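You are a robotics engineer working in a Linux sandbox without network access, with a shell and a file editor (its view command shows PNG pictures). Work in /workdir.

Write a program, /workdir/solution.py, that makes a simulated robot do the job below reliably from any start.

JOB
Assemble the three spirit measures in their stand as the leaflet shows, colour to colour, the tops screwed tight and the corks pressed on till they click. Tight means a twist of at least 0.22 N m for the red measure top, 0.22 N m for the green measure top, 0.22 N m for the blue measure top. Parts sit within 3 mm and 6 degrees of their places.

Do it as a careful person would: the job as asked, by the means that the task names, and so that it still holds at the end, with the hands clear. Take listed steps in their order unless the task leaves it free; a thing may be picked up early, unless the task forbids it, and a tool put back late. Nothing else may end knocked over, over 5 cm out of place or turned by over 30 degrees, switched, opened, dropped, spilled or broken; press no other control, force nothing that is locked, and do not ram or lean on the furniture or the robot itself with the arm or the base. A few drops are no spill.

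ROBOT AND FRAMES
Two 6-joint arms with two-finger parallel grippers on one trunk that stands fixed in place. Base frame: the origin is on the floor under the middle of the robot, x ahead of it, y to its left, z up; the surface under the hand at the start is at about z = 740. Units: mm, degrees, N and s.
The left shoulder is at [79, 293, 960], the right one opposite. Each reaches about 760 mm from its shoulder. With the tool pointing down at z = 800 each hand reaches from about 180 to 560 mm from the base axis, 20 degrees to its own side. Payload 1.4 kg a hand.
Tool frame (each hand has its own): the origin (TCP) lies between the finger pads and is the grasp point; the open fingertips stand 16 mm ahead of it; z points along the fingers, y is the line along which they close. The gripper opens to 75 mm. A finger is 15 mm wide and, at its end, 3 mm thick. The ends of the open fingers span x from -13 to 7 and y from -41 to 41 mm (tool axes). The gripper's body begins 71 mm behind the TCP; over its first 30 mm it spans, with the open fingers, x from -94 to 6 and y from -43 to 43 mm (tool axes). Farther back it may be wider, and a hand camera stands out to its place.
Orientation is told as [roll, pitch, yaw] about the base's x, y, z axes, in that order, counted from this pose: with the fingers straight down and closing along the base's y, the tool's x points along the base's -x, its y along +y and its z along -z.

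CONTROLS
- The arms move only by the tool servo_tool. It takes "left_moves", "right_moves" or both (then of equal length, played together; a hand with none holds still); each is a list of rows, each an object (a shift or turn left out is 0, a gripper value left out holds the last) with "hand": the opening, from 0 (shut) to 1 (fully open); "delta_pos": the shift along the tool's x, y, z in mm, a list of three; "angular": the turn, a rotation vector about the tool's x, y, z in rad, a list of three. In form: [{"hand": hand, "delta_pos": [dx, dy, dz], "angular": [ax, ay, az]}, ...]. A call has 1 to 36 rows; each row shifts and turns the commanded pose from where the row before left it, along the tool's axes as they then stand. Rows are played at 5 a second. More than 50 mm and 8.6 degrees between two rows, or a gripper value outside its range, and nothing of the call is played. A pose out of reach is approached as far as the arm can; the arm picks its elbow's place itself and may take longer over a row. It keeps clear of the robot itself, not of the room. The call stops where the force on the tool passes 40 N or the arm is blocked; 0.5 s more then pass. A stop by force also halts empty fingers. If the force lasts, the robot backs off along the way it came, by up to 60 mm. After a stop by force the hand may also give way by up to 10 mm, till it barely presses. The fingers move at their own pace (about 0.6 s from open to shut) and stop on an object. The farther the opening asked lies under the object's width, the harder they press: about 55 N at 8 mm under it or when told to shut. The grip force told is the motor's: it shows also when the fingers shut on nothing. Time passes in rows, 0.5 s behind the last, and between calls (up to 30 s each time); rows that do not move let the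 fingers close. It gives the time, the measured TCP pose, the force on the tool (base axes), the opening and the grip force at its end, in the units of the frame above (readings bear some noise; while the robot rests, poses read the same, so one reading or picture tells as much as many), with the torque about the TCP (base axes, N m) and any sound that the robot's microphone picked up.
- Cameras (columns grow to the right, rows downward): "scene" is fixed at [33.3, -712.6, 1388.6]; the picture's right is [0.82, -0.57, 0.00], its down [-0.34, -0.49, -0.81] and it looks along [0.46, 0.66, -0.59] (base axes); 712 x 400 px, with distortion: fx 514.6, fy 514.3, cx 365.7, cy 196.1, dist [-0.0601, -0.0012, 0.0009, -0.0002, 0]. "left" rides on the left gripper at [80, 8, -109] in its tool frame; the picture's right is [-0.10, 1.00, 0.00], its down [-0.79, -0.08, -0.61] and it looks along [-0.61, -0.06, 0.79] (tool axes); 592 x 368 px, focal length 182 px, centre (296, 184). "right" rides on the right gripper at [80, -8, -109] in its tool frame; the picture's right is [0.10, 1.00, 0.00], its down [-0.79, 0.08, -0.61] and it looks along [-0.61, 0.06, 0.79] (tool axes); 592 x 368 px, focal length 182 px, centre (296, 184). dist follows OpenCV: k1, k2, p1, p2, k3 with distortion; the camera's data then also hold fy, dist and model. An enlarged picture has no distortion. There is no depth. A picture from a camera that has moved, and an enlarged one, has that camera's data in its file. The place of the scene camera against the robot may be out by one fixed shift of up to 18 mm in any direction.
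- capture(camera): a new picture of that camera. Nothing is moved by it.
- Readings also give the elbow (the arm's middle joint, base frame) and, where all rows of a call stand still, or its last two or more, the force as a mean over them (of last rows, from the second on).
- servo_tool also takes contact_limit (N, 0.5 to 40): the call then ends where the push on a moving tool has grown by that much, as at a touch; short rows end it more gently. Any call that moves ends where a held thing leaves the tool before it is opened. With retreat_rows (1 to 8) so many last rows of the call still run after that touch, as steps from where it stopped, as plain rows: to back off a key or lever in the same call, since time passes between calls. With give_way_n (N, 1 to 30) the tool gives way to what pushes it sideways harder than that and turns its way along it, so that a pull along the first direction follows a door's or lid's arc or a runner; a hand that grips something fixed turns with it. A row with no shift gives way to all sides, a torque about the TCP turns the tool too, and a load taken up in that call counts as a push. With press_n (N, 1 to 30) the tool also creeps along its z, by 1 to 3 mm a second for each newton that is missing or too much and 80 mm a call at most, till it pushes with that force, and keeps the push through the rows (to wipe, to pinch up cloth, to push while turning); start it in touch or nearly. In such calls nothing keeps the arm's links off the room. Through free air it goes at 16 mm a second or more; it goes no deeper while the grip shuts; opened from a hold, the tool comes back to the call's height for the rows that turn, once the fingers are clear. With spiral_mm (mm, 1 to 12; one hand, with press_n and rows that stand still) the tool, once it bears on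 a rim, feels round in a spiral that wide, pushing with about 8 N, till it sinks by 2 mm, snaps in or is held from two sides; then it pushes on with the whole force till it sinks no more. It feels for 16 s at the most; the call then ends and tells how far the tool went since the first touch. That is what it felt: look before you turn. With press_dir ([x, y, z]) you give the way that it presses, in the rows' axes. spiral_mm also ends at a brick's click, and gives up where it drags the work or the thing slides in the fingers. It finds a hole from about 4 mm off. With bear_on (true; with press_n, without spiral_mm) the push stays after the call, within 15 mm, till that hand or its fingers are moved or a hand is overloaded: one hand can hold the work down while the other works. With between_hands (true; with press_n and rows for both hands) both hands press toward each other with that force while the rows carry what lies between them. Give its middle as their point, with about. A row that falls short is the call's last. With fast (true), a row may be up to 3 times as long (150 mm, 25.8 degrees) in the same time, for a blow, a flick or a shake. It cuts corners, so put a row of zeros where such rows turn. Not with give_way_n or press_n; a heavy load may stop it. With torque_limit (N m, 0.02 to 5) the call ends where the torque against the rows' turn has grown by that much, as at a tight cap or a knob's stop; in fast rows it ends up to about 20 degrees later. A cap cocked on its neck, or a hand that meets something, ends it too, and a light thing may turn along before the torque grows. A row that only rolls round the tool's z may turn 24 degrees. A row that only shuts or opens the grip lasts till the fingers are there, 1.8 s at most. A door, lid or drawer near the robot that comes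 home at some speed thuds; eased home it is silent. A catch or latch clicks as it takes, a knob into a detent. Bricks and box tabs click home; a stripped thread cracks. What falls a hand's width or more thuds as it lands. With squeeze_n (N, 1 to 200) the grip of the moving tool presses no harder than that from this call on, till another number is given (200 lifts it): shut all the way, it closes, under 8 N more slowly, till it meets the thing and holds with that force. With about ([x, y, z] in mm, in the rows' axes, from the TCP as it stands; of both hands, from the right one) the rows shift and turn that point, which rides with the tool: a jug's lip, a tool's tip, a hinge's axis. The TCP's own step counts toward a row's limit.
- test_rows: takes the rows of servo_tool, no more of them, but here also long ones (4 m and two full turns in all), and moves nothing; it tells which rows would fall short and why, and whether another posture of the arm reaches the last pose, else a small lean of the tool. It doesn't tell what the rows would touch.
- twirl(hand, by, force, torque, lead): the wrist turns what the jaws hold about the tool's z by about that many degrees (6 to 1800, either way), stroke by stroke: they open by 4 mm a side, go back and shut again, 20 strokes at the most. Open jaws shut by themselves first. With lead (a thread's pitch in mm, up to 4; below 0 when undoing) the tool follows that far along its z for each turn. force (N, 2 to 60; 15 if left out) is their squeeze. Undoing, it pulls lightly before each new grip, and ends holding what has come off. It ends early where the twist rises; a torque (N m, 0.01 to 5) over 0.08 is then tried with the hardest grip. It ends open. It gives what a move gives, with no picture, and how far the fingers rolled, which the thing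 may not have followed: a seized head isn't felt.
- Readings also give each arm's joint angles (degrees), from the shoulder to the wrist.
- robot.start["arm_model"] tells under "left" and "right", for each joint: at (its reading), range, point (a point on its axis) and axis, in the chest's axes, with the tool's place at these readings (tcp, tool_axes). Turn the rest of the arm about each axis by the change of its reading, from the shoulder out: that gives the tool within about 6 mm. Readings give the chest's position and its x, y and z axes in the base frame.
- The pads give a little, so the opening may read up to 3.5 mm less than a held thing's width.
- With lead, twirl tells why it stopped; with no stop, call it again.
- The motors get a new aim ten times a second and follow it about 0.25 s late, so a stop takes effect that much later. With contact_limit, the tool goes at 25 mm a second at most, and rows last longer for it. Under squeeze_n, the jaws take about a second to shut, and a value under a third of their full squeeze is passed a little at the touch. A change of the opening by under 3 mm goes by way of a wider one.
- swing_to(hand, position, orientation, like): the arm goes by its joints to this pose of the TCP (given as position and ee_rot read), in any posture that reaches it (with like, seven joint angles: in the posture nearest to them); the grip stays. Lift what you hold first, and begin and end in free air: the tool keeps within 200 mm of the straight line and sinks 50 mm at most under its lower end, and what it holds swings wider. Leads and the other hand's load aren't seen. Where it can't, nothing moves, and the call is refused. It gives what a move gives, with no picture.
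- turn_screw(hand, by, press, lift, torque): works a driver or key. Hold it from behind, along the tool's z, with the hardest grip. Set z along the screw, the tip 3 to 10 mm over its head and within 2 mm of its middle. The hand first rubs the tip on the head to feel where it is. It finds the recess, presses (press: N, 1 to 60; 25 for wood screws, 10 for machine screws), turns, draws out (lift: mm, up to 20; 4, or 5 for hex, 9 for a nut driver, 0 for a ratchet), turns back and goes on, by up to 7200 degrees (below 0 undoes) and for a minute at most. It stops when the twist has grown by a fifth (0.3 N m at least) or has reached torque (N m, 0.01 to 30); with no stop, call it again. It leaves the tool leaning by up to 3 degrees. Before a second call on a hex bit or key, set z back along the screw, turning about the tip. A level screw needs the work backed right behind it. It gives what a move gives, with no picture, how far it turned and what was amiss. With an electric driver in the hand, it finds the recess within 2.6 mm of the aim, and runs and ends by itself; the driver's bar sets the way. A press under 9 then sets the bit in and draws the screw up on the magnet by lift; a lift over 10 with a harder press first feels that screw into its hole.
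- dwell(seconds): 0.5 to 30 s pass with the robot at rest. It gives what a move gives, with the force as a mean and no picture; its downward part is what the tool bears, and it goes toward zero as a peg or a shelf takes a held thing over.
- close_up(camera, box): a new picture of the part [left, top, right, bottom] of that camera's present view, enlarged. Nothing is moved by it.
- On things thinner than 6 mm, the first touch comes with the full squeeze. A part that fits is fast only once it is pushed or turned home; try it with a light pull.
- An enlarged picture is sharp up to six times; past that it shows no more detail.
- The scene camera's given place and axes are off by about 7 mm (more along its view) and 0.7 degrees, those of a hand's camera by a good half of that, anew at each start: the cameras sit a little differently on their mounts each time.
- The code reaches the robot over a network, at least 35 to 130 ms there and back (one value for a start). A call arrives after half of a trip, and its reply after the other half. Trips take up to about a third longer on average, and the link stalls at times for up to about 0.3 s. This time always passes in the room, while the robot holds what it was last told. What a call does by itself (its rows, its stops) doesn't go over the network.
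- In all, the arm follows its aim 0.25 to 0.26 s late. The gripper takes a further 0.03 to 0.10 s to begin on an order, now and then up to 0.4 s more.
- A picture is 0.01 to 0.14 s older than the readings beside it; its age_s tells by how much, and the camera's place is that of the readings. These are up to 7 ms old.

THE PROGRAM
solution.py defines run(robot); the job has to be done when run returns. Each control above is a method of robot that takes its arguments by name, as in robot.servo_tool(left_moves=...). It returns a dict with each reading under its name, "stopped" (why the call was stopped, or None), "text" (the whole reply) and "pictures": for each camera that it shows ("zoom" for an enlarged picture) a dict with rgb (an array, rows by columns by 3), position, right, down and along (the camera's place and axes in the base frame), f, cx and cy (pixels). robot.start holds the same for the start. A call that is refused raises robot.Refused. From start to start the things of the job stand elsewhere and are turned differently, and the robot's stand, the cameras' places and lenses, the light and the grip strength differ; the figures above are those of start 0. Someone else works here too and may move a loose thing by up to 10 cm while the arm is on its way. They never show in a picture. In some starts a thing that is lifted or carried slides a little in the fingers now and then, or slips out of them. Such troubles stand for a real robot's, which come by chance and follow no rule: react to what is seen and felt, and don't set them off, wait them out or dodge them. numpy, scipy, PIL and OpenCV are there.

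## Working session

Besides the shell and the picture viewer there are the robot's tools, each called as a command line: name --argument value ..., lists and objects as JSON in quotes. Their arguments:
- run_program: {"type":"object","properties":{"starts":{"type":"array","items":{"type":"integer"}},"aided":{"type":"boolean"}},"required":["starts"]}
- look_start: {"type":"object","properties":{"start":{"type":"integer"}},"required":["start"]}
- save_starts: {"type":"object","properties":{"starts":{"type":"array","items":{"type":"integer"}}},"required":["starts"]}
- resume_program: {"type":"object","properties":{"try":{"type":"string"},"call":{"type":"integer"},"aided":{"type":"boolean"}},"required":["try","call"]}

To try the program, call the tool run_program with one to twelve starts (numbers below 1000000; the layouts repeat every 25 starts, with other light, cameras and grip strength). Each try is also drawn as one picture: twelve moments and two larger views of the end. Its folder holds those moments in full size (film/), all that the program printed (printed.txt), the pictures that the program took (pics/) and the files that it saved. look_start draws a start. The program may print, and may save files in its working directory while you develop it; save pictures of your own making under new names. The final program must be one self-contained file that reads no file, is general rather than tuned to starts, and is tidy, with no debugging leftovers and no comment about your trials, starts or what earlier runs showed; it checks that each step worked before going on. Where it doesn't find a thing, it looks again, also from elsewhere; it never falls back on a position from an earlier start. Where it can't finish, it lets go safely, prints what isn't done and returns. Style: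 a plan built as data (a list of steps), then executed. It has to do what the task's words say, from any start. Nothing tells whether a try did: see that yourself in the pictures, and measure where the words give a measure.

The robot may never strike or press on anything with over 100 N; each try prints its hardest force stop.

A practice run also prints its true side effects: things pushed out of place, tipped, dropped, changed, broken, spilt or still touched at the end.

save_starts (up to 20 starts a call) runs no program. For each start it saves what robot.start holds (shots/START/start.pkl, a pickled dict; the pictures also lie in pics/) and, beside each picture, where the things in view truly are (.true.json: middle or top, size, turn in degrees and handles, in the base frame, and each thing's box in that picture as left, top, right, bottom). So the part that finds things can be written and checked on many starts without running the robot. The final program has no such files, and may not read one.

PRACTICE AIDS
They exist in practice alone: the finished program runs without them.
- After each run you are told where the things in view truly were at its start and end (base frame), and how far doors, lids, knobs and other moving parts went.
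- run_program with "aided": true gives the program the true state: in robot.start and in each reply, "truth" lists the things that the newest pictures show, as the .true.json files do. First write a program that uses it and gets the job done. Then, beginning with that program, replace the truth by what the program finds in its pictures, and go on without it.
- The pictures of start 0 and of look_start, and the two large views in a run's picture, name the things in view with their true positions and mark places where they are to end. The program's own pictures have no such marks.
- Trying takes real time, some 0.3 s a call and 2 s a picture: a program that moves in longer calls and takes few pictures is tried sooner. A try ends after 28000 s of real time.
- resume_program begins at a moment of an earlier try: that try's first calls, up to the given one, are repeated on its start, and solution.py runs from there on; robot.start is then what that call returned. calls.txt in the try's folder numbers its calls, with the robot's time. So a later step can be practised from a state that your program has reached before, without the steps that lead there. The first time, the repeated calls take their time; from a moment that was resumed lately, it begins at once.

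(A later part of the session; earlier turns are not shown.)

```bash
cd /workdir && ls -la . dev runs && cat dev/a_kin.py dev/b_vision.py
```

```text
.:
total 176
drwxr-xr-x  7 agent agent  4096 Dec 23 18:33 .
drwxr-xr-x 22 root  root   4096 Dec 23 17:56 ..
-rw-r--r--  1 agent agent  1022 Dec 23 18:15 an3.py
-rw-r--r--  1 agent agent   733 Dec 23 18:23 an4.py
-rw-r--r--  1 agent agent  2063 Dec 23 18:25 an5.py
-rw-r--r--  1 agent agent  1918 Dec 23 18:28 an6.py
-rw-r--r--  1 agent agent 59140 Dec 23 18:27 cal.pkl
drwxr-xr-x  2 agent agent  4096 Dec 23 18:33 dev
-rw-r--r--  1 agent agent  1571 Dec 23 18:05 e1.py
-rw-r--r--  1 agent agent  1523 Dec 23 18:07 e2.py
-rw-r--r--  1 agent agent  1288 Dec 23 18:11 e3.py
-rw-r--r--  1 agent agent  2000 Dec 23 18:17 e4.py
-rw-r--r--  1 agent agent  4363 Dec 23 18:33 e5.py
-rw-r--r--  1 agent agent  1810 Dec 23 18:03 k1.py
-rw-r--r--  1 agent agent  1014 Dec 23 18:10 k2.py
-rw-r--r--  1 agent agent   938 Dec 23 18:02 lay.py
-rw-r--r--  1 agent agent     0 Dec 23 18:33 out.txt
drwxr-xr-x  2 agent agent  4096 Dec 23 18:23 pics
drwxr-xr-x 12 agent agent  4096 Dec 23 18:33 runs
drwxr-xr-x 22 agent agent  4096 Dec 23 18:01 shots
-rw-r--r--  1 agent agent 36545 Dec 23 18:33 solution.py
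drwxr-xr-x  3 agent agent  4096 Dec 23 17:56 start0

dev:
total 76
drwxr-xr-x 2 agent agent  4096 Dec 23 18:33 .
drwxr-xr-x 7 agent agent  4096 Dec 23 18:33 ..
-rw-r--r-- 1 agent agent  4293 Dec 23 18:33 a_kin.py
-rw-r--r-- 1 agent agent 13450 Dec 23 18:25 b_vision.py
-rw-r--r-- 1 agent agent   705 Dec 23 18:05 base.py
-rw-r--r-- 1 agent agent  3030 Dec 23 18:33 c_shapes.py
-rw-r--r-- 1 agent agent  9201 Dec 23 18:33 d_arm.py
-rw-r--r-- 1 agent agent  2208 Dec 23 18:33 e_calib.py
-rw-r--r-- 1 agent agent  1623 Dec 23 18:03 kin.py
-rw-r--r-- 1 agent agent   628 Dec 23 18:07 mont.py
-rw-r--r-- 1 agent agent  1137 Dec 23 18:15 plot.py
-rw-r--r-- 1 agent agent  3428 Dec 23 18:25 tools.py
-rw-r--r-- 1 agent agent  1846 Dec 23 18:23 x_arm0.py

runs:
total 48
drwxr-xr-x 12 agent agent 4096 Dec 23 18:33 .
drwxr-xr-x  7 agent agent 4096 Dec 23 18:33 ..
drwxr-xr-x  4 agent agent 4096 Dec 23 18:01 002_start0
drwxr-xr-x  4 agent agent 4096 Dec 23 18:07 003_start0
drwxr-xr-x  4 agent agent 4096 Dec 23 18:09 004_start0
drwxr-xr-x  4 agent agent 4096 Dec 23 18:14 005_start0
drwxr-xr-x  4 agent agent 4096 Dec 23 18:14 005_start1
drwxr-xr-x  4 agent agent 4096 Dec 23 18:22 006_start13
drwxr-xr-x  4 agent agent 4096 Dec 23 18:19 006_start15
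drwxr-xr-x  4 agent agent 4096 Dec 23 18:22 006_start3
drwxr-xr-x  4 agent agent 4096 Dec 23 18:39 007_start18
drwxr-xr-x  4 agent agent 4096 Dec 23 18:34 007_start3
import itertools

import numpy as np
import cv2
from scipy import ndimage
from scipy.optimize import least_squares

# ---------------------------------------------------------------- geometry and kinematics
UP = np.array([0.0, 0.0, 1.0])
DOWN = np.diag([-1.0, 1.0, -1.0])          # tool axes with the fingers straight down
SIGN = {'left': -1.0, 'right': 1.0}
UPPER, FORE, FORE_UP, WRIST, TOOL_Z, TOOL_X, HUB = 264.0, 245.0, 60.0, 74.0, 166.3, 44.0, 20.0
Q_MIN = np.radians([-145.0, -85.0, -85.0, -175.0, -85.0, -115.0])
Q_MAX = np.radians([145.0, 115.0, 83.0, -5.0, 85.0, 115.0])


def unit(v):
    return v / np.linalg.norm(v, axis=-1, keepdims=True)


def rotvec(v):
    return cv2.Rodrigues(np.asarray(v, float))[0]


def rotlog(R):
    w = 0.5 * np.array([R[2, 1] - R[1, 2], R[0, 2] - R[2, 0], R[1, 0] - R[0, 1]])
    s, c = np.linalg.norm(w), 0.5 * (np.trace(R) - 1)
    if s < 1e-7:
        return w if c > 0 else cv2.Rodrigues(R)[0].ravel()
    return w / s * np.arctan2(s, c)


def rot(axis, a):
    """Turn(s) about a base axis; a may be an array."""
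    a = np.asarray(a, float)
    R = np.zeros(a.shape + (3, 3))
    i, j = (axis + 1) % 3, (axis + 2) % 3
    R[..., axis, axis] = 1
    R[..., i, i] = R[..., j, j] = np.cos(a)
    R[..., j, i] = np.sin(a)
    R[..., i, j] = -np.sin(a)
    return R


def tool_rot(heading, lean, roll=0.0):
    """Tool axes (columns) for fingers that lean from straight down toward a heading (degrees)."""
    return rot(2, np.radians(heading)) @ rot(1, -np.radians(lean)) @ DOWN @ rot(2, np.radians(roll))


def shoulder(side):
    return np.array([60.0, -300.0 * SIGN[side], 960.0])


def chain(side, q):
    """Joint frames for joint angles q: points, axes, TCP and tool axes."""
    R1 = rot(2, q[0])
    R2, R3, R4 = R1 @ rot(1, q[1]), R1 @ rot(1, q[1] + q[2]), R1 @ rot(1, q[1] + q[2] + q[3])
    R5 = R4 @ rot(0, -q[4])
    R = R5 @ rot(2, -q[5]) @ DOWN
    p1 = shoulder(side)
    p2 = p1 + HUB * R1[:, 0]
    p3 = p2 + UPPER * R2[:, 2]
    p4 = p3 + FORE * R3[:, 0] + FORE_UP * R3[:, 2]
    p5 = p4 - WRIST * R4[:, 2]
    tcp = p5 + TOOL_Z * R[:, 2] + TOOL_X * R[:, 0]
    y = R1[:, 1]
    return np.array([p1, p2, p3, p4, p5, p5]), np.array([UP, y, y, y, -R4[:, 0], R[:, 2]]), tcp, R


def fk(side, q):
    return chain(side, q)[2:]


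def jacobian(side, q, at=None):
    points, axes, tcp, _ = chain(side, q)
    return np.vstack([np.cross(axes, (tcp if at is None else at) - points).T, axes.T])


def ik(side, p, R):
    """Joint angles for tool poses (arrays allowed) and the slack left before the arm is straight or at a limit."""
    z = R[..., 2]
    w = p - TOOL_Z * z - TOOL_X * R[..., 0] - shoulder(side)
    q1 = np.arctan2(w[..., 1], w[..., 0])
    c, s = np.cos(q1), np.sin(q1)
    out, across = z[..., 0] * c + z[..., 1] * s, -z[..., 0] * s + z[..., 1] * c
    pitch = np.arctan2(-out, -z[..., 2])
    q5 = -np.arcsin(np.clip(across, -1, 1))
    M = np.swapaxes(rot(2, q1) @ rot(1, pitch) @ rot(0, -q5), -1, -2) @ R @ DOWN
    q6 = -np.arctan2(M[..., 1, 0], M[..., 0, 0])
    r = np.hypot(w[..., 0], w[..., 1]) - HUB + WRIST * np.sin(pitch)
    h = w[..., 2] + WRIST * np.cos(pitch)
    d, fore = np.hypot(r, h), np.hypot(FORE, FORE_UP)
    bend = np.arccos(np.clip((d * d - UPPER ** 2 - fore ** 2) / (2 * UPPER * fore), -1, 1))
    q2 = np.arctan2(r, h) - np.arctan2(fore * np.sin(bend), UPPER + fore * np.cos(bend))
    q3 = bend - np.arctan2(FORE, FORE_UP)
    q = np.stack([q1, q2, q3, pitch - q2 - q3, q5, q6], -1)
    margin = np.degrees(np.minimum(q - Q_MIN, Q_MAX - q).min(-1))
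    return q, np.minimum(UPPER + fore - d, 2 * margin)


def read_joints(side, reply):
    """Joint angles from a reply, refined by the more finely told elbow and tool places."""
    a = np.radians(reply[side + '_joint angles'])
    s = SIGN[side]
    told = np.array([s * a[0], a[1], a[3] - np.pi / 2, a[4] - np.pi / 2, s * (a[5] - np.pi / 2), s * a[6]])
    points, axes, tcp, _ = chain(side, told)
    J_elbow = np.cross(axes, points[2] - points).T * [1, 1, 0, 0, 0, 0]
    A = np.vstack([np.eye(6) / np.radians(0.04), jacobian(side, told)[:3] / 0.12, J_elbow / 0.12])
    b = np.r_[np.zeros(6), (reply[side + '_position'] - tcp) / 0.12, (reply[side + '_elbow'] - points[2]) / 0.12]
    return told + np.linalg.lstsq(A, b, rcond=None)[0]


# ---------------------------------------------------------------- poses, shapes and edge fitting
class Pose:
    """Axes (columns of R) and origin t of one frame in another."""

    def __init__(self, R=None, t=(0, 0, 0)):
        self.R = np.eye(3) if R is None else np.array(R, float)
        self.t = np.array(t, float)

    def __mul__(self, other):
        return Pose(self.R @ other.R, self.R @ other.t + self.t)

    def __call__(self, points):
        return np.asarray(points, float) @ self.R.T + self.t

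    def inv(self):
        return Pose(self.R.T, -self.R.T @ self.t)

    def nudged(self, shift=(0, 0, 0), turn=(0, 0, 0), about=None):
        about = self.t if about is None else about
        D = rotvec(turn)
        return Pose(D @ self.R, D @ (self.t - about) + about + shift)

    @property
    def axis(self):
        return self.R[:, 2]


def box_planes(lo, hi):
    return np.c_[np.vstack([np.eye(3), -np.eye(3)]), np.r_[hi, -np.asarray(lo, float)]]


def outline(x0, x1, y0, y1, z):
    c = [(x0, y0, z), (x1, y0, z), (x1, y1, z), (x0, y1, z)]
    return [(c[i], c[(i + 1) % 4]) for i in range(4)]


class Shape:
    """The edges that a thing shows and the solids that hide them, in the thing's own frame.

    cones: (r0, z0, r1, z1) solids round the z axis; rings: (r, z) circles; lines: (from, to);
    hulls: convex solids as planes; sides: the cones whose outline counts (all, if left out).
    """

    def __init__(self, cones=(), rings=(), lines=(), hulls=(), sides=None, clear=False):
        self.cones, self.rings, self.lines, self.hulls = list(cones), list(rings), list(lines), list(hulls)
        self.sides = self.cones if sides is None else list(sides)
        self.clear = clear

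    def hides(self, points, eye, inset=0.06):
        hidden = np.zeros(len(points), bool)
        d = eye - points
        dz = np.where(np.abs(d[:, 2]) < 1e-9, 1e-9, d[:, 2])
        for r0, z0, r1, z1 in self.cones:
            ta, tb = (z0 + inset - points[:, 2]) / dz, (z1 - inset - points[:, 2]) / dz
            lo, hi = np.maximum(np.minimum(ta, tb), 0), np.minimum(np.maximum(ta, tb), 1)
            k = (r1 - r0) / (z1 - z0)
            r, dr = r0 - inset + k * (points[:, 2] - z0), k * dz
            a = d[:, 0] ** 2 + d[:, 1] ** 2 - dr ** 2
            b = d[:, 0] * points[:, 0] + d[:, 1] * points[:, 1] - r * dr
            c = points[:, 0] ** 2 + points[:, 1] ** 2 - r ** 2
            t = np.stack([lo, hi, np.clip(-b / np.maximum(a, 1e-9), lo, hi)])
            hidden |= (lo < hi) & ((a * t * t + 2 * b * t + c).min(0) < 0)
        for planes in self.hulls:
            a, b = points @ planes[:, :3].T - planes[:, 3] + inset, d @ planes[:, :3].T
            t = -a / np.where(np.abs(b) < 1e-9, 1e-9, b)
            enter = np.where(b <= -1e-9, t, 0).max(1)
            hidden |= np.maximum(enter, 0) < np.minimum(np.where(b > -1e-9, t, 1).min(1), 1)
        return hidden

    def all_edges(self, eye, counts=None, spacing=1.0):
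        """Points on the edges as seen from eye, their tangents and the number of the edge."""
        segments = [np.array(line, float) for line in self.lines]
        toward, far = np.arctan2(eye[1], eye[0]), np.hypot(eye[0], eye[1])
        for r0, z0, r1, z1 in self.sides:
            half = np.arccos(np.clip((r0 + (r1 - r0) * (eye[2] - z0) / (z1 - z0)) / far, -1, 1))
            for a in (toward - half, toward + half):
                segments.append(np.array([[r * np.cos(a), r * np.sin(a), z] for r, z in ((r0, z0), (r1, z1))]))
        if counts is None:
            lengths = [2 * np.pi * r for r, _ in self.rings] + [np.linalg.norm(b - a) for a, b in segments]
            counts = [max(2, int(length / spacing)) for length in lengths]
        points, tangents = [], []
        for (r, z), n in zip(self.rings, counts):
            a = toward + (np.arange(n) + 0.5) * 2 * np.pi / n
            points.append(np.c_[r * np.cos(a), r * np.sin(a), np.full(n, z)])
            tangents.append(np.c_[-np.sin(a), np.cos(a), np.zeros(n)])
        for (a, b), n in zip(segments, counts[len(self.rings):]):
            points.append(a + (b - a) * ((np.arange(n) + 0.5) / n)[:, None])
            tangents.append(np.tile(unit(b - a), (n, 1)))
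        return np.vstack(points), np.vstack(tangents), np.repeat(np.arange(len(counts)), counts)


class View:
    """A picture with its camera's pose (columns: right, down, along) and its edge maps."""

    def __init__(self, rgb, pose, f, cx, cy, screens=()):
        self.rgb, self.pose, self.f, self.centre = rgb, pose, f, np.array([cx, cy]) - 0.5
        self.size = np.array(rgb.shape[1::-1])
        self.screens = list(screens)      # (shape, pose) of the things that may stand in the way
        self._slopes, self._fields = {}, {}

    def project(self, points):
        p = (np.asarray(points, float) - self.pose.t) @ self.pose.R
        return p[..., :2] / np.maximum(p[..., 2:], 1e-3) * self.f + self.centre

    def ray(self, pixel):
        p = (np.asarray(pixel, float) - self.centre) / self.f
        return np.concatenate([p, np.ones(p.shape[:-1] + (1,))], -1) @ self.pose.R.T

    def on_level(self, pixel, z):
        d = self.ray(pixel)
        return self.pose.t + d * ((z - self.pose.t[2]) / np.minimum(d[..., 2:], -1e-6))

    def inside(self, pixels, border=3):
        return ((pixels > border) & (pixels < self.size - 1 - border)).all(-1)

    def scale(self, point):
        """Pixels to a millimetre at this point."""
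        return self.f / max((point - self.pose.t) @ self.pose.axis, 20.0)

    def slopes(self, blur):
        """Colour gradients along x and y, in units of the picture's grain."""
        if blur not in self._slopes:
            image = cv2.GaussianBlur(np.sqrt(self.rgb.astype(np.float32) + 6), (0, 0), blur)
            gx, gy = (cv2.Sobel(image, cv2.CV_32F, i, 1 - i, ksize=3) / 8 for i in (1, 0))
            grain = np.median(np.sqrt((gx[::3, ::3] ** 2 + gy[::3, ::3] ** 2).sum(-1))) + 0.012 / blur
            self._slopes[blur] = gx / grain, gy / grain
        return self._slopes[blur]

    def field(self, blur):
        """Edge directions as doubled angles, of length near 1 on clear edges."""
        if blur not in self._fields:
            gx, gy = self.slopes(max(0.8, round(0.6 * blur, 1)))
            xx, yy, xy = (gx * gx).sum(-1), (gy * gy).sum(-1), (gx * gy).sum(-1)
            around = cv2.GaussianBlur(xx + yy, (0, 0), 1.5 * blur)
            level = 0.5 * (xx + yy + around) + 8
            self._fields[blur] = cv2.GaussianBlur(np.dstack([(xx - yy) / level, 2 * xy / level]), (0, 0), 0.6 * blur)
        return self._fields[blur]

    def edges(self, shape, pose, pixels_apart=5.0, screened=True):
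        """The shape's visible edge points: in its own frame, in the picture, with normals and numbers."""
        eye = pose.inv()(self.pose.t)
        points, tangents, which = shape.all_edges(eye, spacing=pixels_apart / self.scale(pose.t))
        world = pose(points)
        u = self.project(world)
        seen = self.inside(u) & ((world - self.pose.t) @ self.pose.axis > 15)
        if not shape.clear:
            seen &= ~shape.hides(points, eye)
        for other, place in self.screens if screened else ():
            back = place.inv()
            seen &= ~other.hides(back(world), back(self.pose.t), inset=-0.3)
        along = self.project(world + 0.1 * tangents @ pose.R.T) - u
        length = np.linalg.norm(along, axis=1)
        seen &= length > 0.012 * self.scale(pose.t)
        normals = along[seen][:, ::-1] * [-1, 1] / length[seen, None]
        return points[seen], u[seen], normals, which[seen]

    def nearest_edges(self, u, normals, reach, blur=1.0):
        """For each point the offset along its normal to the likeliest edge, and that edge's weight."""
        steps = np.arange(-np.ceil(reach) - 1, np.ceil(reach) + 1.1, 0.5)
        tangents = normals[:, ::-1] * [1, -1]
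        gx, gy = self.slopes(blur)
        across = along = 0
        for aside in (-1.5, 0, 1.5):
            at = (u[:, None] + steps[:, None] * normals[:, None] + aside * tangents[:, None]).astype(np.float32)
            sx, sy = (cv2.remap(g, at, None, cv2.INTER_CUBIC) for g in (gx, gy))
            across = across + (sx * normals[:, :1, None] + sy * normals[:, 1:, None]) / 3
            along = along + (sx * tangents[:, :1, None] + sy * tangents[:, 1:, None]) / 3
        g, off = np.linalg.norm(across, axis=-1), np.linalg.norm(along, axis=-1)
        mid = g[:, 1:-1]
        peak = (mid >= g[:, :-2]) & (mid > g[:, 2:]) & (off[:, 1:-1] < 0.5 * mid + 0.5)
        peak &= mid > 0.35 * ndimage.maximum_filter1d(g, int(12 * blur) | 1, axis=1)[:, 1:-1]
        clear = peak * mid ** 2 / (mid ** 2 + 12)
        k = (clear * mid ** 0.25 * np.exp(-0.5 * (steps[1:-1] / (0.7 * reach)) ** 2)).argmax(1)
        i = np.arange(len(u))
        a, b, c = g[i, k], g[i, k + 1], g[i, k + 2]
        return steps[k + 1] + 0.25 * (a - c) / np.minimum(a - 2 * b + c, -1e-6) * peak[i, k], clear[i, k]


def sample(image, pixels):
    """The picture's values at the nearest pixels; zero outside it."""
    i = np.rint(pixels).astype(int)
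    ok = ((i >= 0) & (i < image.shape[1::-1])).all(-1)
    return image[i[..., 1] * ok, i[..., 0] * ok] * ok[..., None]


def doubled(normals):
    return np.stack([normals[..., 0] ** 2 - normals[..., 1] ** 2, 2 * normals[..., 0] * normals[..., 1]], -1)


def search(view, shape, poses, reach, keep=3):
    """Slides each pose across the view by up to reach mm; returns the best few as (score, pose)."""
    scale = view.scale(poses[0].t)
    blur = float(np.clip(np.round(0.4 * scale * 2) / 2, 1.0, 3.0))
    step = max(1, int(blur))
    field = view.field(blur)
    n = int(reach * scale / step) + 1
    padded = np.pad(field, ((n * step,) * 2, (n * step,) * 2, (0, 0)))
    grid = np.arange(-n, n + 1) * step
    penalty = 0.04 * (grid[:, None] ** 2 + grid ** 2) / (n * step) ** 2
    found = []
    for pose in poses:
        _, u, normals, _ = view.edges(shape, pose, 3.0 * blur)
        if len(u) < 8:
            continue
        total = 0
        for (x, y), (c, s) in zip(np.rint(u).astype(int), doubled(normals).astype(np.float32)):
            patch = padded[y:y + 2 * n * step + 1:step, x:x + 2 * n * step + 1:step]
            total = total + patch[..., 0] * c + patch[..., 1] * s
        total = total / len(u) - penalty
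        peaks = np.argwhere(total == ndimage.maximum_filter(total, 5))
        for j, i in peaks[np.argsort(-total[tuple(peaks.T)])[:keep]]:
            shift = view.pose.R[:, :2] @ [grid[i], grid[j]] / view.scale(pose.t)
            found.append((float(total[j, i]), pose.nudged(shift)))
    return sorted(found, key=lambda pair: -pair[0])[:keep]


class Fit:
    """A fitted pose, the share of its edges that the pictures bear out, and the doubt left (mm, rad)."""

    def __init__(self, pose, support, count, covariance):
        self.pose, self.support, self.count, self.covariance = pose, support, count, covariance

    @property
    def doubt(self):
        return float(np.sqrt(np.trace(self.covariance[:3, :3])))


def refine(views, shape, pose, prior, spread, reaches=(6, 4, 3, 2, 1.5, 1.5)):
    """Moves the pose till the shape's edges lie on those of the pictures.

    prior is the pose expected, and spread how far it may be out: three shifts (mm), three turns (degrees).
    """
    stiffness = np.diag(1 / (np.asarray(spread, float) * ([1] * 3 + [np.pi / 180] * 3)) ** 2)
    for reach in reaches:
        rows, gaps, weights = [], [], []
        for view in views:
            points, u, normals, _ = view.edges(shape, pose)
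            if len(u) == 0:
                continue
            gap, weight = view.nearest_edges(u, normals, reach, 1.6 if reach > 3.5 else 1.0)
            world = pose(points)
            p = (world - view.pose.t) @ view.pose.R
            slope = np.c_[normals, -(normals * p[:, :2]).sum(1) / p[:, 2]] * view.f / p[:, 2:] @ view.pose.R.T
            rows.append(np.c_[slope, np.cross(world - pose.t, slope)])
            gaps.append(gap)
            weights.append(weight)
        if sum(map(len, gaps)) < 8:
            return Fit(pose, 0.0, 0, np.linalg.inv(stiffness))
        J, gap, weight = np.vstack(rows), np.concatenate(gaps), np.concatenate(weights)
        drift = np.r_[prior.t - pose.t, rotlog(prior.R @ pose.R.T)]
        step = np.zeros(6)
        for width in (reach, 0.6 * reach, 0.4 * reach, 0.4 * reach):
            w = weight / (1 + ((gap - J @ step) / width) ** 2) ** 2 / (0.7 * reach) ** 2
            information = J.T @ (J * w[:, None]) + stiffness
            step = np.linalg.solve(information, J.T @ (w * gap) + stiffness @ drift)
        pose = pose.nudged(step[:3], step[3:])
    support = float(np.mean(weight * np.exp(-0.5 * ((gap - J @ step) / 0.8) ** 2)))
    return Fit(pose, support, len(gap), np.linalg.inv(information))


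def locate(views, shape, prior, spread, reach, variants=None):
    """Finds the shape within reach mm of the prior pose, and fits it."""
    toward = unit(prior.t - views[0].pose.t)
    depth = min(reach, 0.06 * np.linalg.norm(prior.t - views[0].pose.t))
    poses = [pose.nudged(toward * depth * k) for pose in variants or [prior] for k in (0, -0.5, 0.5)]
    starts = [pose for _, pose in search(views[0], shape, poses, reach)] or [prior]
    fits = [refine(views, shape, pose, Pose(pose.R, prior.t), spread) for pose in starts]
    return max(fits, key=lambda fit: fit.support)
```

```bash
cd /workdir && cat dev/c_shapes.py dev/d_arm.py dev/e_calib.py
```

```text
# ---------------------------------------------------------------- the things
COLOURS = ('red', 'green', 'blue')
PITCH, FLOOR = 95.0, 6.5
LABEL = np.array([-37.0, 0.0, 7.0])


def block(half_x, half_y, z0, z1):
    return np.array([[x, y, z] for x in (-half_x, half_x) for y in (-half_y, half_y) for z in (z0, z1)], float)


def stand_shape(detail):
    lines = outline(-52, 35.2, -140, 140, FLOOR)
    hulls = [box_planes([-52, -140, -0.5], [35.2, 140, FLOOR])]
    if detail:
        lines += outline(-52, 35.2, -140, 140, -0.5)
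    for y in (-PITCH, 0, PITCH):
        lines += outline(-48.05, -25.95, y - 30.1, y + 30.1, 7.0)
        if detail:
            lines += outline(-21.75, 21.75, y - 34.8, y + 34.8, 17.5) + outline(-21.75, 21.75, y - 34.8, y + 34.8, FLOOR)
            lines += outline(-15.75, 15.75, y - 28.8, y + 28.8, FLOOR) + outline(-17.2, 17.2, y - 30.2, y + 30.2, 17.5)
        for x0, x1, y0, y1 in ((-21.75, -17.2, -34.8, 34.8), (17.2, 21.75, -34.8, 34.8),
                               (-21.75, 21.75, -34.8, -30.2), (-21.75, 21.75, 30.2, 34.8)):
            hulls.append(box_planes([x0, y + y0, FLOOR], [x1, y + y1, 17.5]))
    return Shape(lines=lines, hulls=hulls)


STAND, STAND_OUTLINE = stand_shape(True), stand_shape(False)
STAND_BLOCK = block(50, 145, 0, 17) + [-9, 0, 0]


def colour_masks(rgb):
    """Where a picture is clearly red, green or blue."""
    hsv = cv2.cvtColor(cv2.GaussianBlur(rgb, (0, 0), 0.8), cv2.COLOR_RGB2HSV)
    hue, full, lit = 2 * hsv[..., 0].astype(int), hsv[..., 1], hsv[..., 2] > 28
    return {'red': lit & (full > 120) & ((hue < 14) | (hue > 335)),
            'green': lit & (full > 75) & (hue > 85) & (hue < 170),
            'blue': lit & (full > 100) & (hue > 205) & (hue < 262)}


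def find_labels(view, table):
    """The stand's rough pose from its three labels, and the labels' colours from left to right."""
    blobs = []
    for colour, mask in colour_masks(view.rgb).items():
        contours, _ = cv2.findContours(mask.astype(np.uint8), cv2.RETR_EXTERNAL, cv2.CHAIN_APPROX_SIMPLE)
        for contour in contours:
            if len(contour) >= 4:
                flat = view.on_level(cv2.convexHull(contour)[:, 0], table + LABEL[2])[:, :2].astype(np.float32)
                middle, sides, _ = cv2.minAreaRect(flat)
                if 35 < max(sides) < 85 and 12 < min(sides) < 34:
                    blobs.append((colour, np.array(middle)))
    best, least = None, 25.0
    for trio in itertools.permutations(blobs, 3):
        colours, (a, b, c) = zip(*trio)
        along = a - c
        misfit = np.linalg.norm(a + c - 2 * b) + 0.5 * abs(np.linalg.norm(along) - 2 * PITCH)
        if len(set(colours)) == 3 and along[1] > abs(along[0]) and misfit < least:
            R = rot(2, np.arctan2(-along[0], along[1]))
            pose = Pose(R, np.r_[b, table + LABEL[2]] - R @ LABEL)
            farther = 2 * PITCH / np.linalg.norm(along) - 1
            best, least = (pose.nudged(farther * (pose.t - view.pose.t)), colours), misfit
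    return best


# ---------------------------------------------------------------- one arm
OPEN = 75.0
LAG = np.radians([0.45, 1.0, 1.15, 1.0, 0.8, 0.85])         # friction: how far a joint stays behind its aim
PLAY = np.radians([0.15, 0.09, 0.04, 0.03, 0.11, 0.07])     # how far a link stays behind its motor
FLEX = np.radians([0.0, 0.06, -0.15, 0.55, 0.0, 0.0])       # sag of a link for each N m of its own weight
LEAST_STEP = np.radians([0.15, 0.3, 0.35, 0.28, 0.2, 0.2])  # a joint that breaks loose goes this far at least
STEP_DOUBT = np.radians([0.1, 0.12, 0.15, 0.1, 0.08, 0.08])


def nominal_mount(side):
    s = SIGN[side]
    right, along = unit(np.array([0.0972 * s, 0.9953, 0.0])), np.array([-0.6087, 0.0594 * s, 0.791])
    along = unit(along - right * (along @ right))
    return Pose(np.c_[right, np.cross(along, right), along], [80.0, -8.0 * s, -109.6])


def weight_torques(side, q):
    """What the arm's own weight puts on each joint, roughly, in N m."""
    points, axes, _, R = chain(side, q)
    links = [(1.2, (points[1] + points[2]) / 2, 2), (1.0, (points[2] + points[3]) / 2, 3), (0.4, points[3], 3),
             (0.4, points[4], 4), (0.7, points[4] + 70 * R[:, 2], 6)]
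    torques = np.zeros(6)
    for mass, centre, joints in links:
        torques[:joints] += mass * 9.81e-3 * (np.cross(centre - points, -UP) * axes).sum(1)[:joints]
    return torques


def between(a, b, share):
    return Pose(rotvec(share * rotlog(b.R @ a.R.T)) @ a.R, a.t + share * (b.t - a.t))


class Arm:
    """An arm with its calibration. Moves are planned joint by joint, so that friction can be made up for."""

    def __init__(self, robot, side):
        self.robot, self.side = robot, side
        self.offset, self.mount = np.zeros(6), nominal_mount(side)
        self.lag_gain = np.ones((2, 6))
        self.way = np.zeros(6)
        self.hand = 1.0
        self.take(robot.start)
        self.aim = self.q.copy()

    def take(self, reply):
        self.reply = reply
        self.q = read_joints(self.side, reply)
        self.gap = reply[self.side + '_finger_gap']

    def sag(self, q):
        return FLEX * weight_torques(self.side, q)

    def bent(self):
        """The links' angles, but for the joints' zero errors."""
        return self.q + self.sag(self.q) - PLAY * self.way

    def tool(self):
        p, R = fk(self.side, self.bent() + self.offset)
        return Pose(R, p)

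    def camera(self):
        return self.tool() * self.mount

    def joints(self, pose):
        q = ik(self.side, pose.t, pose.R)[0] - self.offset
        return q - self.sag(q)

    def lag(self, q, way):
        size = LAG * (1 + [0, 0.075, 0.02, 0, 0, 0] * np.abs(weight_torques(self.side, q)))
        return way * size * np.where(way > 0, self.lag_gain[0], self.lag_gain[1])

    def play(self, aims, **options):
        """Sends joint aims as rows. Returns why the robot stopped, or None."""
        rows, last = [], Pose(*fk(self.side, self.aim)[::-1])
        for aim in aims:
            first, goal = last, Pose(*fk(self.side, aim)[::-1])
            pieces = int(max(np.linalg.norm(goal.t - last.t) / 48, np.linalg.norm(rotlog(last.R.T @ goal.R)) / 0.145)) + 1
            for i in range(pieces):
                pose = between(first, goal, (i + 1) / pieces)
                step = last.inv() * pose
                rows.append({'delta_pos': step.t.tolist(), 'angular': rotlog(step.R).tolist(), 'hand': self.hand})
                last = pose
        for i in range(0, len(rows), 36):
            self.take(self.robot.servo_tool(**{self.side + '_moves': rows[i:i + 36]}, **options))
            if self.reply['stopped']:
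                self.aim = self.q.copy()
                return self.reply['stopped']
        self.aim = np.array(aims[-1])
        return None

    def follow(self, path, rest=3, free=True, **options):
        """Takes the joints along a path, each aim leading by the joint's friction."""
        path = np.vstack([self.q, path])
        ways, way = np.zeros_like(path), np.zeros(6)
        for k in range(len(path) - 1, 0, -1):
            change = path[k] - path[k - 1]
            way = np.where(np.abs(change) > 1e-5, np.sign(change), way)
            ways[k] = way
        moved = np.ptp(path, axis=0)
        ways[:, moved < np.radians(0.08)] = 0
        aims = [path[0] + 0.8 * self.lag(path[0], ways[1])]
        aims += [q + self.lag(q, way) for q, way in zip(path[1:], ways[1:])]
        stopped = self.play(aims + aims[-1:] * rest, **options)
        way = ways[-1]
        self.way = np.where(way != 0, way, self.way)
        if free and rest and not stopped:
            run = np.abs(np.where(ways[1:] == way, np.diff(path, axis=0), 0).sum(0))
            for j in np.flatnonzero((run > np.radians(0.6)) & (way != 0)):
                row = int(way[j] < 0)
                seen = (self.aim[j] - self.q[j]) / self.lag(self.q, way)[j] * self.lag_gain[row, j]
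                self.lag_gain[row, j] += 0.4 * (np.clip(seen, -0.5, 2.5) - self.lag_gain[row, j])
        return stopped

    def line(self, goal, speed=120.0, start=None, ease=True):
        """Joint path for a straight move of the tool."""
        start = start or self.tool()
        length = max(np.linalg.norm(goal.t - start.t), 250 * np.linalg.norm(rotlog(goal.R @ start.R.T)))
        n = int(5 * length / speed) + 1
        shares = np.arange(1, n + 1) / n
        if ease and n > 2:
            shares = np.interp(np.arange(1, n + 3) / (n + 2), [0, 1 / (n + 2), 1 - 2 / (n + 2), 1],
                               [0, 0.5 / n, 1 - 0.7 / n, 1])
        return [self.joints(between(start, goal, share)) for share in shares]

    def move(self, goal, speed=120.0, **options):
        return self.follow(self.line(goal, speed), **options)

    def swing(self, pose):
        """Goes by the joints to a pose in free air, which also tells exactly where the aim is."""
        aim = self.joints(pose)
        p, R = fk(self.side, aim)
        M = R @ DOWN
        angles = np.degrees([np.arctan2(M[2, 1], M[2, 2]), -np.arcsin(M[2, 0]), np.arctan2(M[1, 0], M[0, 0])])
        self.take(self.robot.swing_to(hand=self.side, position=p.tolist(), orientation=angles.tolist()))
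        self.aim = aim

    def trim(self, shift, turn, at, slack=(0.4, 1.5, 1.0, 2.0)):
        """A small correction of the point at, made by the few joints that can make it best.

        slack weighs what is left: level and upright shift (mm), tilt and turn (degrees). False if nothing would help.
        """
        weights = 1 / np.array([slack[0], slack[0], slack[1], *np.radians([slack[2], slack[2], slack[3]])])
        J = jacobian(self.side, self.q + self.offset, at) * weights[:, None]
        want = np.r_[shift, turn] * weights
        best, least = None, want @ want
        for mask in range(1, 64):
            used = [j for j in range(6) if mask >> j & 1]
            change = np.zeros(6)
            A = J[:, used]
            change[used] = np.linalg.solve(A.T @ A + 300 * np.eye(len(used)), A.T @ want)
            change[used] = np.sign(change[used]) * np.maximum(np.abs(change[used]), LEAST_STEP[used])
            cost = ((J @ change - want) ** 2).sum() + ((A * STEP_DOUBT[used]) ** 2).sum()
            if cost < least:
                best, least = change, cost
        if best is None:
            return False
        way = np.sign(best)
        turned = way * self.way < 0
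        goal = self.q + best + 2 * PLAY * way * turned
        aim = goal + self.lag(goal, way)
        loose = np.where(np.abs(best) < 1.3 * LEAST_STEP, 0.4 * LEAST_STEP * way, 0)
        self.play([aim + loose, aim, aim, aim])
        self.way = np.where(way != 0, way, self.way)
        return True

    def settle(self, goal, at=None, slack=(0.5, 1.0, 0.8, 1.5), tries=4):
        """Trims the tool to a pose near by, going by the joints' readings."""
        at = goal.t if at is None else at
        for _ in range(tries):
            now = self.tool()
            point = now(goal.inv()(at))
            if not self.trim(at - point, rotlog(goal.R @ now.R.T), point, slack):
                break

    def grip(self, gap, **options):
        """Opens or shuts the fingers where the arm stands."""
        self.hand = float(np.clip(gap / OPEN, 0, 1))
        return self.play([self.aim] * 2, **options)

    def look(self, points=None, margin=3.0):
        """A picture of the hand's camera, enlarged to the given points."""
        wide = View(np.zeros((368, 592, 3), np.uint8), self.camera(), 181.5, 296, 184)
        if points is not None:
            u = wide.project(points)
            lo, hi = np.clip(u.min(0) - margin, 0, wide.size), np.clip(u.max(0) + margin, 0, wide.size)
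            half = np.maximum((hi - lo) / 2, wide.size / 12.2)
            middle = np.clip((lo + hi) / 2, half, wide.size - half)
        if points is None or (half / wide.size).max() > 0.42:
            shot = self.robot.capture(camera=self.side)['pictures'][self.side]
        else:
            box = np.rint(np.r_[middle - half, middle + half]).astype(int).tolist()
            shot = self.robot.close_up(camera=self.side, box=box)['pictures']['zoom']
        return View(shot['rgb'], wide.pose, shot['f'], shot['cx'], shot['cy'])


# ---------------------------------------------------------------- calibration against the stand
def aimed(arm, target, distance, heading, lean, above=17.0, aside=0.0):
    """Tool pose that shows target at this distance, so many degrees clear of the fingers and to one side."""
    R = tool_rot(heading, lean)
    ray = R @ arm.mount.R @ unit(np.array([np.tan(np.radians(aside)), -np.tan(np.radians(above)), 1.0]))
    return Pose(R, target - distance * ray - R @ arm.mount.t)


class Calibration:
    """Joint zeros and camera mounts of both arms, and the stand's pose, from sightings of the stand."""

    def __init__(self, arms):
        self.arms, self.sightings, self.seen_mounts = arms, [], {}
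        self.x = np.zeros(28)
        self.stand = None

    def unpack(self, x, side):
        own = x[4:16] if side == 'left' else x[16:28]
        mount = nominal_mount(side).nudged(own[6:9], np.radians(own[9:12]))
        return Pose(rot(2, np.radians(x[3])), x[:3] + [550, 0, 740]), np.radians(own[:6]), mount

    def add(self, arm, view, fit):
        floor = np.diag(np.r_[[0.7] * 3, np.radians([0.12] * 3)] ** 2)
        whiten = np.linalg.cholesky(np.linalg.inv(9 * fit.covariance + floor)).T
        self.sightings.append((arm.side, arm.bent(), view.pose.inv() * fit.pose, whiten))
        self.solve()

    def misfits(self, x):
        out = [x[:4] / [300, 500, 5, 15]] + [own / ([2.0] * 6 + [3.0] * 3 + [0.3] * 3) for own in (x[4:16], x[16:28])]
        parts = {side: self.unpack(x, side) for side in self.arms}
        for side, place in self.seen_mounts.items():
            out.append((parts[side][2](place[0]) - place[1]) / 0.3)
        for side, q, seen, whiten in self.sightings:
            stand, offset, mount = parts[side]
            p, R = fk(side, q + offset)
            found = Pose(R, p) * mount * seen
            out.append(whiten @ np.r_[found.t - stand.t, rotlog(found.R @ stand.R.T)])
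        return np.concatenate(out)

    def solve(self):
        self.x = least_squares(self.misfits, self.x, loss='soft_l1', f_scale=2.0, max_nfev=25, ftol=1e-4).x
        for side, arm in self.arms.items():
            self.stand, arm.offset, arm.mount = self.unpack(self.x, side)
```

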